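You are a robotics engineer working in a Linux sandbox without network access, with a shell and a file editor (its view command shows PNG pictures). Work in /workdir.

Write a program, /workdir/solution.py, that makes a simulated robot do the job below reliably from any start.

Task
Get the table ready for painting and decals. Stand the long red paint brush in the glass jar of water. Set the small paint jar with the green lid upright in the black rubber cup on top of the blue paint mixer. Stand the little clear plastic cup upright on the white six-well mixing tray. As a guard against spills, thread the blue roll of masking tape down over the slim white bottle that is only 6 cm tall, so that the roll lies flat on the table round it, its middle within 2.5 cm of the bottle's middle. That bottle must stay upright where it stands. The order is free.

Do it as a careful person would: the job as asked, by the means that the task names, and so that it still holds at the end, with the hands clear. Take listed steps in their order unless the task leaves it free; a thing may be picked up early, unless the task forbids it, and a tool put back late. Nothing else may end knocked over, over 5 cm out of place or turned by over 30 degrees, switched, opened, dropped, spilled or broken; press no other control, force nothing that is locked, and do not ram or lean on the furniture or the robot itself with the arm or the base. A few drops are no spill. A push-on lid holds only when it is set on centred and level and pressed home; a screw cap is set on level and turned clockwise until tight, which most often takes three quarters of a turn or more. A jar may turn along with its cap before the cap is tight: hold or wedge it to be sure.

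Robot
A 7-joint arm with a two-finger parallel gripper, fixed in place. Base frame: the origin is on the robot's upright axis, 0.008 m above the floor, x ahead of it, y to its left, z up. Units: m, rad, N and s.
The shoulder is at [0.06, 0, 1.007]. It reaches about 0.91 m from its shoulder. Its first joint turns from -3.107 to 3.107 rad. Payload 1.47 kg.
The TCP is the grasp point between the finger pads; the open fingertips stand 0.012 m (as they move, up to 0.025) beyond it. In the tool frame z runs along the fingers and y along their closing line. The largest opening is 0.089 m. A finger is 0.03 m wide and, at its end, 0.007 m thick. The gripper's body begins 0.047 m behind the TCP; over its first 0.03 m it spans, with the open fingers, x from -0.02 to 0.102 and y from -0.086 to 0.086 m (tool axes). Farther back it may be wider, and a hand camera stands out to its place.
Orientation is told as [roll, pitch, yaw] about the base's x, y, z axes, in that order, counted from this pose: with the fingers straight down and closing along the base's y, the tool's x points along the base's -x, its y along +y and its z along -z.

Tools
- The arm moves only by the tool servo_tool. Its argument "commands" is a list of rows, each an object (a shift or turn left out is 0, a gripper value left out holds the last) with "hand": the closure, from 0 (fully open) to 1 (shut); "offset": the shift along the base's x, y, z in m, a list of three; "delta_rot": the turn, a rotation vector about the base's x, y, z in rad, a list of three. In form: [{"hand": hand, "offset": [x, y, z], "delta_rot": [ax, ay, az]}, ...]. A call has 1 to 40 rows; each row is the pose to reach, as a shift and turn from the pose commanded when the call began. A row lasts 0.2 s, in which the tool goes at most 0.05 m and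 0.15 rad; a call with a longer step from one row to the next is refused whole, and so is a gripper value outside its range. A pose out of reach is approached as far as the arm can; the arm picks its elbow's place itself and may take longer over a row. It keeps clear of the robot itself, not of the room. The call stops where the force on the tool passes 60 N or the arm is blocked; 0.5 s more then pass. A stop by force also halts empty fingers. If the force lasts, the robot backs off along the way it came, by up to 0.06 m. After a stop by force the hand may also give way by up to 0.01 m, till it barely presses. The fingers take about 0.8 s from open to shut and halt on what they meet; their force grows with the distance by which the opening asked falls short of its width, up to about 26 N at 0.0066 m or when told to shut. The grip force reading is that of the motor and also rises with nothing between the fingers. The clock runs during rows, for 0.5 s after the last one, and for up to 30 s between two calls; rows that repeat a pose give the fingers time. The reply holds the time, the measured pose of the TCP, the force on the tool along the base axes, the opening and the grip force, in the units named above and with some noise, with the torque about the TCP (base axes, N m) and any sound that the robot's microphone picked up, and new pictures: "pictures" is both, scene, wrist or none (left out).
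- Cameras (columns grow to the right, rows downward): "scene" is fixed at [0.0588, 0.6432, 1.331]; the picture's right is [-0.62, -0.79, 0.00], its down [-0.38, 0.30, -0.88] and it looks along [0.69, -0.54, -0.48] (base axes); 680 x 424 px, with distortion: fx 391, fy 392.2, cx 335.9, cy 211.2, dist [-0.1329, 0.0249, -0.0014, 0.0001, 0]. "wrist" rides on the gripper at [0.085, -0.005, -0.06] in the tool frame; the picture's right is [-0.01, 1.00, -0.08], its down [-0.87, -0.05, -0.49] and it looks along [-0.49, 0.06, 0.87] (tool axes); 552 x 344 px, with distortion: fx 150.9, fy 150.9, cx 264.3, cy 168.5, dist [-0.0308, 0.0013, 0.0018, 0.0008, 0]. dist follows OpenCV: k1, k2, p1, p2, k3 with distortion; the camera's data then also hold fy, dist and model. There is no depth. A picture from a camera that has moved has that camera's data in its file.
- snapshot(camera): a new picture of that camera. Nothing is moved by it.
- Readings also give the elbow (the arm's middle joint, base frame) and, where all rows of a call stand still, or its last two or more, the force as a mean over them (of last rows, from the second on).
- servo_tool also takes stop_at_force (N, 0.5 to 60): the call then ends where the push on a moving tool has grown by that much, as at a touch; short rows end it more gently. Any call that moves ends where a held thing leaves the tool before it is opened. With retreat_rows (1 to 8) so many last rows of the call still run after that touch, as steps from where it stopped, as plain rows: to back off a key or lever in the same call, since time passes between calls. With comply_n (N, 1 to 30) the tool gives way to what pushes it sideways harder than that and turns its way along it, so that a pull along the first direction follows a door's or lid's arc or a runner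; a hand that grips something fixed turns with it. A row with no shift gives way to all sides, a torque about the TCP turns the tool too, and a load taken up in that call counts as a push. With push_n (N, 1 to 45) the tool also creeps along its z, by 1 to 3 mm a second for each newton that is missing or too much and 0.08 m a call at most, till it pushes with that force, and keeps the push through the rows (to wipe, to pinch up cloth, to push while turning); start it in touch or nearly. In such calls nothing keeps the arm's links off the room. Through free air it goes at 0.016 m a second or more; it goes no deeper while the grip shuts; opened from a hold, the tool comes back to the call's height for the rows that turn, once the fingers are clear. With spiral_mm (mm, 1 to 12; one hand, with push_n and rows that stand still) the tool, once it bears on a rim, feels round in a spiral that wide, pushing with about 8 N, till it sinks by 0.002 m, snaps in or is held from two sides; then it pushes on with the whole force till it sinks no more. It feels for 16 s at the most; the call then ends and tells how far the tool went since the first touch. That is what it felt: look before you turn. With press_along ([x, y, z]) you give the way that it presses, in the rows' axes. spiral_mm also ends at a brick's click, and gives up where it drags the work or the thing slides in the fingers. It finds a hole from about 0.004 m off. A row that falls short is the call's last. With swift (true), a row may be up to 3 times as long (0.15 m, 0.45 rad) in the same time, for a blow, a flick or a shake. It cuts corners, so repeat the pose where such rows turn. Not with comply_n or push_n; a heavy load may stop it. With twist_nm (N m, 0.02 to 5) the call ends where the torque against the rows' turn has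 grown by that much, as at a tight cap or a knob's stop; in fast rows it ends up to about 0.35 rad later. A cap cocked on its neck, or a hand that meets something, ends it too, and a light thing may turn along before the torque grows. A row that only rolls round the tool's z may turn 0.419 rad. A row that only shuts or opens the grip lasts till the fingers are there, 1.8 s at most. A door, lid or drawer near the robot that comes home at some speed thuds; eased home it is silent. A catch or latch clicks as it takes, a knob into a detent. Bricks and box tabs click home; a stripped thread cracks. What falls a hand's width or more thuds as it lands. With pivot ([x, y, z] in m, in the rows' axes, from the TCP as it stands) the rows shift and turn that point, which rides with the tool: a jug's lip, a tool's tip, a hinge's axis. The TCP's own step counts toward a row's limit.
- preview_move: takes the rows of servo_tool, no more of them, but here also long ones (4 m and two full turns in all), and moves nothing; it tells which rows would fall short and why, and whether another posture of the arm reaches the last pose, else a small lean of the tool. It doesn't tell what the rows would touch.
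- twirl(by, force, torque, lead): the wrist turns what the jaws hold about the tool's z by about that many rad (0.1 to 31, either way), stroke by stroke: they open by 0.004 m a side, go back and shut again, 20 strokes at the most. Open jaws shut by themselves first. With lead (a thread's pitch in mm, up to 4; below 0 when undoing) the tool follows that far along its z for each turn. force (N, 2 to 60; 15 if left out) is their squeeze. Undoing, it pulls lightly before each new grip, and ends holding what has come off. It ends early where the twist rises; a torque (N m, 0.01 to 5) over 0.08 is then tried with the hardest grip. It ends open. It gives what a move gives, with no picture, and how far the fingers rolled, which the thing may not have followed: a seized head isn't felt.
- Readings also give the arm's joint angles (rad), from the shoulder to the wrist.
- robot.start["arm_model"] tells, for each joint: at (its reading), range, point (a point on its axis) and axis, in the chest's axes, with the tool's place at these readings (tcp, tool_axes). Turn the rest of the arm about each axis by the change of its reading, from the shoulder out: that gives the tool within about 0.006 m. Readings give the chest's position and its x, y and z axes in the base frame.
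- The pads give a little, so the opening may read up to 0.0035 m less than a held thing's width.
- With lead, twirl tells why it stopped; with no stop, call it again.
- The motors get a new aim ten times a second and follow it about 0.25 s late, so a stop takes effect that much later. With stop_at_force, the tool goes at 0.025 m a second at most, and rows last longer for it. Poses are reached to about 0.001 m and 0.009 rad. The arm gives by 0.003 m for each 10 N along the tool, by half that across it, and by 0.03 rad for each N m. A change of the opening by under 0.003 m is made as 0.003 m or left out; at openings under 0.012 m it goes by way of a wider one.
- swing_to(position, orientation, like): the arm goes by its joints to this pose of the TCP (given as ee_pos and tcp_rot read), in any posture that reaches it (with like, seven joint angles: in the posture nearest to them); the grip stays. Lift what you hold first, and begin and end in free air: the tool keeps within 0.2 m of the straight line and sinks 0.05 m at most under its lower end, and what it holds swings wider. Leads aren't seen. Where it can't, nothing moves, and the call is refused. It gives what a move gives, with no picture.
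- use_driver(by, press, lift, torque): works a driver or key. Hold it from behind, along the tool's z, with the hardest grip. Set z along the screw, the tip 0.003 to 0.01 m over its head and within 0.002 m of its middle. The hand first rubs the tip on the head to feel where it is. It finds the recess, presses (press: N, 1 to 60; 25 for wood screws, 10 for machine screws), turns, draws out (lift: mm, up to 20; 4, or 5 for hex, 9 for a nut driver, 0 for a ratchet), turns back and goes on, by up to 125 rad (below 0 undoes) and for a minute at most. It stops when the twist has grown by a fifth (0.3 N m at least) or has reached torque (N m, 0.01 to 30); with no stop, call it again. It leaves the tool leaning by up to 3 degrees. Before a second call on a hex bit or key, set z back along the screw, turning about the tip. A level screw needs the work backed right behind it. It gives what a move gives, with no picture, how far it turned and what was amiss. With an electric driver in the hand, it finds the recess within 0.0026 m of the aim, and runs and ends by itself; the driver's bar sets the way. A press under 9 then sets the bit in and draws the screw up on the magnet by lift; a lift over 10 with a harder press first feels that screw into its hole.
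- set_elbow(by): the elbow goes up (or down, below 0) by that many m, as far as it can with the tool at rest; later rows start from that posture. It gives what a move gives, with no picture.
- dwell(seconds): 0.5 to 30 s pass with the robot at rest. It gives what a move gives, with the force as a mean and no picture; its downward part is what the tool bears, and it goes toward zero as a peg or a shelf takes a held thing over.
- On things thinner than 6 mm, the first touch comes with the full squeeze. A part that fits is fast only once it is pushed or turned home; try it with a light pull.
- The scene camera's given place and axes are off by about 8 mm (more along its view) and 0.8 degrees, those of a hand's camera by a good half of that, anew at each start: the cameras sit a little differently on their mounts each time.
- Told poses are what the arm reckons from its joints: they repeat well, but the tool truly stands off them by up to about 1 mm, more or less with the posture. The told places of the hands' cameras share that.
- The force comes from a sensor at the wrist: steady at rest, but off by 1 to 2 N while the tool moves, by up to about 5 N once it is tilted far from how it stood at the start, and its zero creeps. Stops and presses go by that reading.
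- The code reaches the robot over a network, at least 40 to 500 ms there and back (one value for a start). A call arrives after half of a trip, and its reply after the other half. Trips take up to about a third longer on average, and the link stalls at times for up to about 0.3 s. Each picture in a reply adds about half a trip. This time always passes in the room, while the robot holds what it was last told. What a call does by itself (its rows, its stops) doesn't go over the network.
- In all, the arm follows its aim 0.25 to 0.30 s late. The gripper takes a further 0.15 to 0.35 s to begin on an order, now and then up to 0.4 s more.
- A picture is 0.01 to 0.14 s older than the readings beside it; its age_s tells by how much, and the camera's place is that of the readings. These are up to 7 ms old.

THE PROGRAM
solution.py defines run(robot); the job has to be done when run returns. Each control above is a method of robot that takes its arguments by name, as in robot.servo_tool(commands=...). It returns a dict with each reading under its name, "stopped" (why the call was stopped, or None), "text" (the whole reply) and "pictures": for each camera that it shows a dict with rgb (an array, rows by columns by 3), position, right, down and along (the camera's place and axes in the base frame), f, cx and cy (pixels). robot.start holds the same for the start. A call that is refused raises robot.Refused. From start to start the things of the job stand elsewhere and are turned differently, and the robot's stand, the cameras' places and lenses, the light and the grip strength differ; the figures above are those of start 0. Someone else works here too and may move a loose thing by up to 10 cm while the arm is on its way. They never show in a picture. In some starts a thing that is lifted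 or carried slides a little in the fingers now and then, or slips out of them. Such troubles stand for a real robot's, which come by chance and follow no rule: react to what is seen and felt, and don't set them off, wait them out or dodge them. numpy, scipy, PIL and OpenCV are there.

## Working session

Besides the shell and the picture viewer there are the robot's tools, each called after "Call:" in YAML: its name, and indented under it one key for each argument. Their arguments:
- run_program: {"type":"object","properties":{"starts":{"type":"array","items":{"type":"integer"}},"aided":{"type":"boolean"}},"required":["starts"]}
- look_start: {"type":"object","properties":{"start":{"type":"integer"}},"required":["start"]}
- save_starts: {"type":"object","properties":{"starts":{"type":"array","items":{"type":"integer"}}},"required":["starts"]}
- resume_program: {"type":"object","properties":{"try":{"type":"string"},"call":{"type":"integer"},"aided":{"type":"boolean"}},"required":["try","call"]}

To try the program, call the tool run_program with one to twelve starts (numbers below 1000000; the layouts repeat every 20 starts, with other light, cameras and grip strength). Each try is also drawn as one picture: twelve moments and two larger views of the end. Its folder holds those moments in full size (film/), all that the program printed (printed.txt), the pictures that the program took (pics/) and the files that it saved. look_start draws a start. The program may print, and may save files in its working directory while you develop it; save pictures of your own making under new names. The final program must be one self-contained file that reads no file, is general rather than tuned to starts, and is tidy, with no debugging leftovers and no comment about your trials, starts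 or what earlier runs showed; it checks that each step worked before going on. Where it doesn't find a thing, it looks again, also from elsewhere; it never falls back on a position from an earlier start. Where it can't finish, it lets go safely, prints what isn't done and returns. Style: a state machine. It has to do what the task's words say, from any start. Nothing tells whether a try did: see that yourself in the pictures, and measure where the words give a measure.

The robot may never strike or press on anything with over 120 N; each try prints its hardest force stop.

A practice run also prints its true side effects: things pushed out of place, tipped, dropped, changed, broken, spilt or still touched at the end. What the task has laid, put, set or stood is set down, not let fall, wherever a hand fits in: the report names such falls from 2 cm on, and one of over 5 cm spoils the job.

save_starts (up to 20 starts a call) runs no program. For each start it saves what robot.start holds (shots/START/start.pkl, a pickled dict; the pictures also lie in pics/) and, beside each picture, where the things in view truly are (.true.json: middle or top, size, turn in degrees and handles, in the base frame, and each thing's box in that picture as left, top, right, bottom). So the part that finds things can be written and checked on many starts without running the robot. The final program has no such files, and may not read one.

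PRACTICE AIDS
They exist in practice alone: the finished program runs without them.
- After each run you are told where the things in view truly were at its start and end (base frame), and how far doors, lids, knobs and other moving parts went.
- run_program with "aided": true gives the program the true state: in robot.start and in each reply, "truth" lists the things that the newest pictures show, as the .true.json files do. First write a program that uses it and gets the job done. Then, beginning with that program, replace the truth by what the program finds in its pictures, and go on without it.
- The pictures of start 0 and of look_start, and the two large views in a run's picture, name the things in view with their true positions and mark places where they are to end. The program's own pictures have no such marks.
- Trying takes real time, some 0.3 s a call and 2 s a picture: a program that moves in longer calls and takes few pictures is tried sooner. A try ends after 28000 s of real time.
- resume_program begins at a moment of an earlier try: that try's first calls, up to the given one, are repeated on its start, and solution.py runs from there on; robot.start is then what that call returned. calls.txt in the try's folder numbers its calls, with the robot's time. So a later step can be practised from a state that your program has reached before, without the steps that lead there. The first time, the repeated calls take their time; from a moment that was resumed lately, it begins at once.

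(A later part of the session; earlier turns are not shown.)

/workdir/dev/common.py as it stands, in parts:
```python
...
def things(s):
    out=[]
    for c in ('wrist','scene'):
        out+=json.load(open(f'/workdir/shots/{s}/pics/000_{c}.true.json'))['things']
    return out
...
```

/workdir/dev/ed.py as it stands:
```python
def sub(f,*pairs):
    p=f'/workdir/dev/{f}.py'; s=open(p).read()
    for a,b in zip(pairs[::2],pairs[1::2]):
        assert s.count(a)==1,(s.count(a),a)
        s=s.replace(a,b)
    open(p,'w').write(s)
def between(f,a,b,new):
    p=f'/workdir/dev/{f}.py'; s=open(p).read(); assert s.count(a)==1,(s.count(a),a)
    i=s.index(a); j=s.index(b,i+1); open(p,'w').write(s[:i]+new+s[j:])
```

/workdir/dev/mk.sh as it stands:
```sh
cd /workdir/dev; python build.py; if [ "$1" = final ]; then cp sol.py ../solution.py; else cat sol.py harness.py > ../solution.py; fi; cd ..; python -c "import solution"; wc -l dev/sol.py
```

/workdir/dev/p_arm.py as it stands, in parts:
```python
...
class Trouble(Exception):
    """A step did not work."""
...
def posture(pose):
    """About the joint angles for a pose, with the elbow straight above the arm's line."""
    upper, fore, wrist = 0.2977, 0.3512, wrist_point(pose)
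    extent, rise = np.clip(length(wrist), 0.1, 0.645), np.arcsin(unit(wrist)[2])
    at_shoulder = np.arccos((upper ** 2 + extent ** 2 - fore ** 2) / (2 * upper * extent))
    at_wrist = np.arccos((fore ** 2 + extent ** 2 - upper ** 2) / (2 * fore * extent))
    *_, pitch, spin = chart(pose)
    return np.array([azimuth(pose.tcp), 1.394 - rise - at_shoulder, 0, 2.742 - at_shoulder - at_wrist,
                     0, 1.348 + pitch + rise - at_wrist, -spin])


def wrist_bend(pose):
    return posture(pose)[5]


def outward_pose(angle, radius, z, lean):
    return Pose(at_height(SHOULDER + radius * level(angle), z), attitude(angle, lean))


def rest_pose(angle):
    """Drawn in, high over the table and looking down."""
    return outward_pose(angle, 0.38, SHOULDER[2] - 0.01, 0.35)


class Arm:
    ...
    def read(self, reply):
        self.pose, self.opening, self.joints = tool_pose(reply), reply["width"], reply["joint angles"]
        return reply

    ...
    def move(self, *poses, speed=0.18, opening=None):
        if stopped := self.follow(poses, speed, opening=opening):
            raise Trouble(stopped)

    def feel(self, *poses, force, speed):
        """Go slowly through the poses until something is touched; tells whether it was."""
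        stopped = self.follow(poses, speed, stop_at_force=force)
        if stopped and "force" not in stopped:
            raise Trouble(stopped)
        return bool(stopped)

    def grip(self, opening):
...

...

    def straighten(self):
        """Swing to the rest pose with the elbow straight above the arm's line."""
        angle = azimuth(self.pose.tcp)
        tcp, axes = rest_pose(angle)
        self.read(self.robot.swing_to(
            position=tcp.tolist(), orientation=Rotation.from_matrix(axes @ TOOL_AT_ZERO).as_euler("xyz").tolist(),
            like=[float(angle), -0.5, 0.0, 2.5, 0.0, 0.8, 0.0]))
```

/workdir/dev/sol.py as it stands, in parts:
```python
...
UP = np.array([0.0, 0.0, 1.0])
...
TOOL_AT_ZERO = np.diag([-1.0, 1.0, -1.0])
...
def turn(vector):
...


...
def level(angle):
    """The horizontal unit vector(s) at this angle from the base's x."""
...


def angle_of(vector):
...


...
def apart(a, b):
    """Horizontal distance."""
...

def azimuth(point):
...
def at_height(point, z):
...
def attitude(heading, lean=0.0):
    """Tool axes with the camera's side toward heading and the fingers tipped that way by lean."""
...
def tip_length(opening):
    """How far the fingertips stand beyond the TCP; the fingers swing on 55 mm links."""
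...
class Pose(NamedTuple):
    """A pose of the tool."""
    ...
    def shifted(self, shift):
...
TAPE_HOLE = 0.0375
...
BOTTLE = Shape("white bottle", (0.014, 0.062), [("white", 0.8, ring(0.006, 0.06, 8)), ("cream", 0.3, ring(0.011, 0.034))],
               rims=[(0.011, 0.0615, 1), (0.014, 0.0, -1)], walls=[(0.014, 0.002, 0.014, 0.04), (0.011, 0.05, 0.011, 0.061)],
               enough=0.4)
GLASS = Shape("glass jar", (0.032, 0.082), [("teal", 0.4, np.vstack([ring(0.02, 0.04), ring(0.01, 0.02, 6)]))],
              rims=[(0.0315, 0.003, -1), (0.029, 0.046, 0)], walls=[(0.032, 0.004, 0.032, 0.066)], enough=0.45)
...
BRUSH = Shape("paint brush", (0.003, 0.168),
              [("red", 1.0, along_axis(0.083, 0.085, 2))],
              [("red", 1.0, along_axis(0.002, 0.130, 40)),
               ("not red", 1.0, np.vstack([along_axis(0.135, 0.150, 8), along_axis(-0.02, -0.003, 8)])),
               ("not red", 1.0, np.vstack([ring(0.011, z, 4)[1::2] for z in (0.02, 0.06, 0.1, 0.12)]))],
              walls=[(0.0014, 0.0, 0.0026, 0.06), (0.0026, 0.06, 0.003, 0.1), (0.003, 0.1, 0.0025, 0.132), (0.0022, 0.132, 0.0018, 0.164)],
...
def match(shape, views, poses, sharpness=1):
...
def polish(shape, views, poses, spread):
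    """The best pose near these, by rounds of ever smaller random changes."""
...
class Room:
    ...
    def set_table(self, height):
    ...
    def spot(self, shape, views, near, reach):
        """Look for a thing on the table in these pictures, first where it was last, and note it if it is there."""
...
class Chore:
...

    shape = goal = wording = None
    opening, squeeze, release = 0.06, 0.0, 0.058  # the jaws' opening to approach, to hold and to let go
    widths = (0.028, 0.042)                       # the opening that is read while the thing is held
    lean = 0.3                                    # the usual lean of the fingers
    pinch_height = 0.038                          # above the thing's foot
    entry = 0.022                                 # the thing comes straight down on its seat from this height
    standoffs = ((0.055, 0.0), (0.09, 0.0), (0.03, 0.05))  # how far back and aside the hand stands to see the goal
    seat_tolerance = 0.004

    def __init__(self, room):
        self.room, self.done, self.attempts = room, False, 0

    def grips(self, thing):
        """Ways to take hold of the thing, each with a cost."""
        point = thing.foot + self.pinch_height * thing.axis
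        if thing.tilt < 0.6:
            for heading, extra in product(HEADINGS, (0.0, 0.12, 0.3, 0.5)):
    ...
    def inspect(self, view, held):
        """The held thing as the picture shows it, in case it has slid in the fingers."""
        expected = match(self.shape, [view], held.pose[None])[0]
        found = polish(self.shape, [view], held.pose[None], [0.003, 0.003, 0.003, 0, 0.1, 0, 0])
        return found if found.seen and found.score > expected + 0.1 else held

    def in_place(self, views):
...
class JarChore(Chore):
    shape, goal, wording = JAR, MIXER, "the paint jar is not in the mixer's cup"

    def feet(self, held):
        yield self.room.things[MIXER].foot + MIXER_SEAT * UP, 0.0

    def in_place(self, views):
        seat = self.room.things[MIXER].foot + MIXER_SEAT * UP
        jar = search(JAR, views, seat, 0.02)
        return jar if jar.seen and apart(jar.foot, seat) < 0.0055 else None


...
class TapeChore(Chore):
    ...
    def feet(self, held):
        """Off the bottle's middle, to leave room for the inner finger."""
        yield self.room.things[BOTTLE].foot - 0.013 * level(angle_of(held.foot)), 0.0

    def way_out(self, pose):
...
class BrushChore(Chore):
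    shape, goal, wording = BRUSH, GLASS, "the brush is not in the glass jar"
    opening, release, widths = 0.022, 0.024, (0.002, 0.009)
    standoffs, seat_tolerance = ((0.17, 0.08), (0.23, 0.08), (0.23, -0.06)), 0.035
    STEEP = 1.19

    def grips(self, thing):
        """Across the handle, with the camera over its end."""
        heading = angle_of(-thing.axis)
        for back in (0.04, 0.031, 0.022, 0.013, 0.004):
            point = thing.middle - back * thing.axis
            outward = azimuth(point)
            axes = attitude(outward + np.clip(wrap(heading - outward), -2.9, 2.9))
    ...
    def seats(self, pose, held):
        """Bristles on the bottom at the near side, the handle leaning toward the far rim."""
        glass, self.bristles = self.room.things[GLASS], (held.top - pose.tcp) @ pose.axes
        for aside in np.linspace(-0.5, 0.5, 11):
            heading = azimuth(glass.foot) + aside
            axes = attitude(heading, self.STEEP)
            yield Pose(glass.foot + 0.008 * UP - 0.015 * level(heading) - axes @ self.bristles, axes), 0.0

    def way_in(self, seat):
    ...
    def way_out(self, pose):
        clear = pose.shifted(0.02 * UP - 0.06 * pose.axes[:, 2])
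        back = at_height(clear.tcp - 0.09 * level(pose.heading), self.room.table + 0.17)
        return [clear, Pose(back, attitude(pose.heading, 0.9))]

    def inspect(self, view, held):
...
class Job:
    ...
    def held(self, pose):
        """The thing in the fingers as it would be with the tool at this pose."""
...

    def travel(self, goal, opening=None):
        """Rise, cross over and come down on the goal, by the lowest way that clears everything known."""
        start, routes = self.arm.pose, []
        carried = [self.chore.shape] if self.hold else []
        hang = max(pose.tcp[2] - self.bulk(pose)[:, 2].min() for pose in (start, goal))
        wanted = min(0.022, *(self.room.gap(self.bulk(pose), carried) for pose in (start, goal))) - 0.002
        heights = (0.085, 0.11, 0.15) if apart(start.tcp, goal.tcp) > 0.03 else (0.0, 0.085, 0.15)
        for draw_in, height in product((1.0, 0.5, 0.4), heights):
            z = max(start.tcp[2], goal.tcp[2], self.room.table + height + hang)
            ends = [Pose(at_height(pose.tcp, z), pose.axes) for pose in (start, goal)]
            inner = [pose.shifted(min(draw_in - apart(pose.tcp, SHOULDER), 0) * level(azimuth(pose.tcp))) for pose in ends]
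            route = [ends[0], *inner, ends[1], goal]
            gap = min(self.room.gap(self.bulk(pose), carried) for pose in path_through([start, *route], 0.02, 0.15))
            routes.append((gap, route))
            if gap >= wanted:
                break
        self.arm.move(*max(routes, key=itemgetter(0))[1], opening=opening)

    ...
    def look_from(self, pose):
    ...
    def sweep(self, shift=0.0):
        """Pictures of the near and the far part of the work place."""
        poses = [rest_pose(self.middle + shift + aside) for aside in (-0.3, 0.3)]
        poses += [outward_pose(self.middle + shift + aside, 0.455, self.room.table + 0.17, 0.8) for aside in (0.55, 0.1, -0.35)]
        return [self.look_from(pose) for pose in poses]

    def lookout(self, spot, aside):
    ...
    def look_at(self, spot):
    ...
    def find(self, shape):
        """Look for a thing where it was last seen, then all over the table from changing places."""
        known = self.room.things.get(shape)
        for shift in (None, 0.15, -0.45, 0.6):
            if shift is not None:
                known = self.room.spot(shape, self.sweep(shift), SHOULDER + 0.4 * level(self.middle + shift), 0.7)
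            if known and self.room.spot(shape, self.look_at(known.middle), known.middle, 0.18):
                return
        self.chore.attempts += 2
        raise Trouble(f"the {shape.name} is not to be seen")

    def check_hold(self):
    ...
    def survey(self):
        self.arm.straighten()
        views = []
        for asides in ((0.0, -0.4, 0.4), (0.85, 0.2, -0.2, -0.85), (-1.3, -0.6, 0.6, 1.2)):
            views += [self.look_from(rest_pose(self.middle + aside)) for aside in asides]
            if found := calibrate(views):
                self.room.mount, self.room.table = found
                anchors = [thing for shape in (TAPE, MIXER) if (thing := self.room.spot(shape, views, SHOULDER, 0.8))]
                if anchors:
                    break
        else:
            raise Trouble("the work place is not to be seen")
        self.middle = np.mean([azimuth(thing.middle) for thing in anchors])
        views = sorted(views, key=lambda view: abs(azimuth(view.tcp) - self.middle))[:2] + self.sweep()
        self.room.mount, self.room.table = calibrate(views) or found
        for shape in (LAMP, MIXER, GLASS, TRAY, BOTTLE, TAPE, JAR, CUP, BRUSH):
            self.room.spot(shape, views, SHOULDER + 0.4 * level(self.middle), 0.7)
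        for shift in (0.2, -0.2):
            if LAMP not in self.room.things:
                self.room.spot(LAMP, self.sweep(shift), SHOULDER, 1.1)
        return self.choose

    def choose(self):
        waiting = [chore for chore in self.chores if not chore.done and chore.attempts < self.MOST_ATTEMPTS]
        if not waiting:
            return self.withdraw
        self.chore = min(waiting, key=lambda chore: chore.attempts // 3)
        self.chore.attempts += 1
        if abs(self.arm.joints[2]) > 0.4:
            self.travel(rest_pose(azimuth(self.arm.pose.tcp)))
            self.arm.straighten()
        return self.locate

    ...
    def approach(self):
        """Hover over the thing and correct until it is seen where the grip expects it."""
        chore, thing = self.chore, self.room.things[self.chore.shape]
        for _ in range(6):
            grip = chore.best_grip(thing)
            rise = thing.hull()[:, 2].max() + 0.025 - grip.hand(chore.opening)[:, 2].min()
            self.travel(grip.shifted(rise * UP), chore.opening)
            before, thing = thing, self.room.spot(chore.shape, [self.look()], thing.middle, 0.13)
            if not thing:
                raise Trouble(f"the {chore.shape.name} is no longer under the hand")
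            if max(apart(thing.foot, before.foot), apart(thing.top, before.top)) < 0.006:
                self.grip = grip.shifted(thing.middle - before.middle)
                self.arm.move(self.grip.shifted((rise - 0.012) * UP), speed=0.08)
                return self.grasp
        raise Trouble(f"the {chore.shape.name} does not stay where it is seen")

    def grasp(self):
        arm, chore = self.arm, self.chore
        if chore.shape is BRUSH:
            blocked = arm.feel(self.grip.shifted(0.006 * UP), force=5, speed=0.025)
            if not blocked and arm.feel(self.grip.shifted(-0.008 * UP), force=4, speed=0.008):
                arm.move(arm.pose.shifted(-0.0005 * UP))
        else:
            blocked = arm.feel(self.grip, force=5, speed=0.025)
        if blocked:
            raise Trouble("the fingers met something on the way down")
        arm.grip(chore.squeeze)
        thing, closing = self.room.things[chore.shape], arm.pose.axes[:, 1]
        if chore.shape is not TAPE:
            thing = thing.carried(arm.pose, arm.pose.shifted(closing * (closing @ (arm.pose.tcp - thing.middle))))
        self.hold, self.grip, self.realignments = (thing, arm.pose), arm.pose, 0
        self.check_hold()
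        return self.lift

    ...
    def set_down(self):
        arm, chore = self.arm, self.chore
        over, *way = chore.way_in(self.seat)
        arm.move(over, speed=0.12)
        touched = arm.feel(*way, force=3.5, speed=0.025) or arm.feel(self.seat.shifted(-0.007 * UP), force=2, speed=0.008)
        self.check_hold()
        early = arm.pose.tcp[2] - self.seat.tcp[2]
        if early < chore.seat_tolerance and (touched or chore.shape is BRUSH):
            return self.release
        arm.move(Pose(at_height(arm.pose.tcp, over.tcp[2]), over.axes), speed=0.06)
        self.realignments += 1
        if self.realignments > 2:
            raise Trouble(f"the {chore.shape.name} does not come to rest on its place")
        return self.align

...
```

```bash
cd /workdir/dev && python - <<'EOF'
from ed import *
sub('p_arm','2.742 - at_shoulder - at_wrist','0.399 + at_shoulder + at_wrist')
s=open('p_arm.py').read(); i=s.index('    def straighten')
open('p_arm.py','w').write(s[:i]+'''    def swing(self, pose):
        """Go to a pose by the joints, ending with the elbow straight above the arm's line."""
        self.read(self.robot.swing_to(
            position=pose.tcp.tolist(), orientation=Rotation.from_matrix(pose.axes @ TOOL_AT_ZERO).as_euler("xyz").tolist(),
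            like=posture(pose).tolist()))

''')
sub('p_job',
'''    def travel(self, goal, opening=None):
        """Rise, cross''','''    def travel(self, goal, opening=None):
        """Go to a pose. Where the wrist has to bend the other way, it first swings over in free air."""
        bend = wrist_bend(goal)
        if abs(bend) > 0.15 and bend * self.arm.joints[5] < 0:
            self.untwist(self.free_pose(azimuth(self.arm.pose.tcp), bend))
        self.cross(goal, opening)

    def free_pose(self, angle, bend):
        """A pose well clear of everything, with the wrist bent down (bend above 0) or up."""
        return rest_pose(angle) if bend > 0 else outward_pose(angle, 0.455, self.room.table + 0.17, 0.8)

    def untwist(self, goal):
        self.cross(self.free_pose(azimuth(self.arm.pose.tcp), wrist_bend(self.arm.pose)))
        self.arm.swing(goal)

    def cross(self, goal, opening=None):
        """Rise, cross''',
'''        poses = [rest_pose(self.middle + shift + aside) for aside in (-0.3, 0.3)]
        poses += [outward_pose(self.middle + shift + aside, 0.455, self.room.table + 0.17, 0.8) for aside in (0.55, 0.1, -0.35)]
        return [self.look_from(pose) for pose in poses]
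''','''        return [self.look_from(self.free_pose(self.middle + shift + aside, bend))
                for aside, bend in ((-0.3, 1), (0.3, 1), (0.55, -1), (0.1, -1), (-0.35, -1))]
''',
'''        self.arm.straighten()
        views = []''','''        self.arm.swing(rest_pose(self.middle))
        views = []''',
'''        if abs(self.arm.joints[2]) > 0.4:
            self.travel(rest_pose(azimuth(self.arm.pose.tcp)))
            self.arm.straighten()
''','''        if abs(self.arm.joints[2]) > 0.3 or abs(self.arm.joints[4]) > 1.0:
            self.untwist(rest_pose(azimuth(self.arm.pose.tcp)))
''',
'''            if not thing:
                raise Trouble(f"the {chore.shape.name} is no longer under the hand")
            if max(apart(thing.foot, before.foot), apart(thing.top, before.top)) < 0.006:
''','''            shift = max(apart(thing.foot, before.foot), apart(thing.top, before.top)) if thing else np.inf
            if shift > 0.015:
                thing = self.find(chore.shape)
            elif shift < 0.006:
''',
'''            if known and self.room.spot(shape, self.look_at(known.middle), known.middle, 0.18):
                return
''','''            if known and (thing := self.room.spot(shape, self.look_at(known.middle), known.middle, 0.18)):
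                return thing
''',
'''            blocked = arm.feel(self.grip.shifted(0.006 * UP), force=5, speed=0.025)
            if not blocked and arm.feel(self.grip.shifted(-0.008 * UP), force=4, speed=0.008):
''','''            blocked = arm.feel(self.grip.shifted(0.008 * UP), force=5, speed=0.025)
            if not blocked and arm.feel(self.grip.shifted(-0.01 * UP), force=4, speed=0.008):
                self.room.set_table(arm.pose.tcp[2] - tip_length(arm.opening))
''',
'''        touched = arm.feel(*way, force=3.5, speed=0.025) or arm.feel(self.seat.shifted(-0.007 * UP), force=2, speed=0.008)
        self.check_hold()
        early = arm.pose.tcp[2] - self.seat.tcp[2]
        if early < chore.seat_tolerance and (touched or chore.shape is BRUSH):
            return self.release
''','''        for nudge in chore.nudges:
            shift = turn(UP * over.heading) @ (*nudge, 0)
            touched = (arm.feel(*(pose.shifted(shift) for pose in way), force=3.5, speed=0.025)
                       or arm.feel(self.seat.shifted(shift - chore.overshoot * UP), force=2, speed=0.008))
            self.check_hold()
            early = arm.pose.tcp[2] - self.seat.tcp[2]
            if early < chore.seat_tolerance and (touched or chore.shape is BRUSH):
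                return self.release
            arm.move(arm.pose.shifted(0.006 * UP), speed=0.06)
''',
'''    seat_tolerance = 0.004
''','''    seat_tolerance, overshoot = 0.0035, 0.007     # how far above and below its seat it may come to rest
    nudges = ((0.0, 0.0),)                        # places to try round the seat, ahead and aside
''',
'''"the paint jar is not in the mixer's cup"
''','''"the paint jar is not in the mixer's cup"
    nudges = ((0.0, 0.0), (0.003, 0.0), (-0.003, 0.0), (0.0, 0.003), (0.0, -0.003))
''',
'''        expected = match(self.shape, [view], held.pose[None])[0]
        found = polish(self.shape, [view], held.pose[None], [0.003, 0.003, 0.003, 0, 0.1, 0, 0])
        return found if found.seen and found.score > expected + 0.1 else held
''','''        shifted = polish(self.shape, [view], held.pose[None], [0.002, 0.002, 0, 0, 0, 0, 0])
        if shifted.seen:
            return shifted
        turned = polish(self.shape, [view], held.pose[None], [0.003, 0.003, 0.003, 0, 0.1, 0, 0])
        return turned if turned.seen and turned.score > shifted.score + 0.15 else held
''',
'''        yield self.room.things[BOTTLE].foot - 0.013 * level(angle_of(held.foot)), 0.0
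''','''        yield self.room.things[BOTTLE].foot - (TAPE_HOLE * held.scale - BOTTLE.radius - 0.0085) * level(angle_of(held.foot)), 0.0
''',
'''    opening, release, widths = 0.022, 0.024, (0.002, 0.009)
    standoffs, seat_tolerance = ((0.17, 0.08), (0.23, 0.08), (0.23, -0.06)), 0.035
''','''    opening, release, widths = 0.022, 0.016, (0.002, 0.009)
    standoffs, seat_tolerance, overshoot = ((0.17, 0.095), (0.23, 0.08), (0.23, -0.06)), 0.035, 0.003
''',
'''        for aside in np.linspace(-0.5, 0.5, 11):
            heading = azimuth(glass.foot) + aside
            axes = attitude(heading, self.STEEP)
            yield Pose(glass.foot + 0.008 * UP - 0.015 * level(heading) - axes @ self.bristles, axes), 0.0
''','''        for aside, rise in product(np.linspace(-0.5, 0.5, 11), (0.008, 0.013, 0.018)):
            heading = azimuth(glass.foot) + aside
            axes = attitude(heading, self.STEEP)
            yield Pose(glass.foot + rise * UP - 0.015 * level(heading) - axes @ self.bristles, axes), 1.2 * rise
''',
'''        back = at_height(clear.tcp - 0.09 * level(pose.heading), self.room.table + 0.17)
        return [clear, Pose(back, attitude(pose.heading, 0.9))]
''','''        back = at_height(self.room.things[GLASS].foot - 0.14 * level(pose.heading), self.room.table + 0.17)
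        return [clear, Pose(back, attitude(pose.heading, 1.0))]
''')
EOF
sh mk.sh
```

```text
1221 dev/sol.py
```

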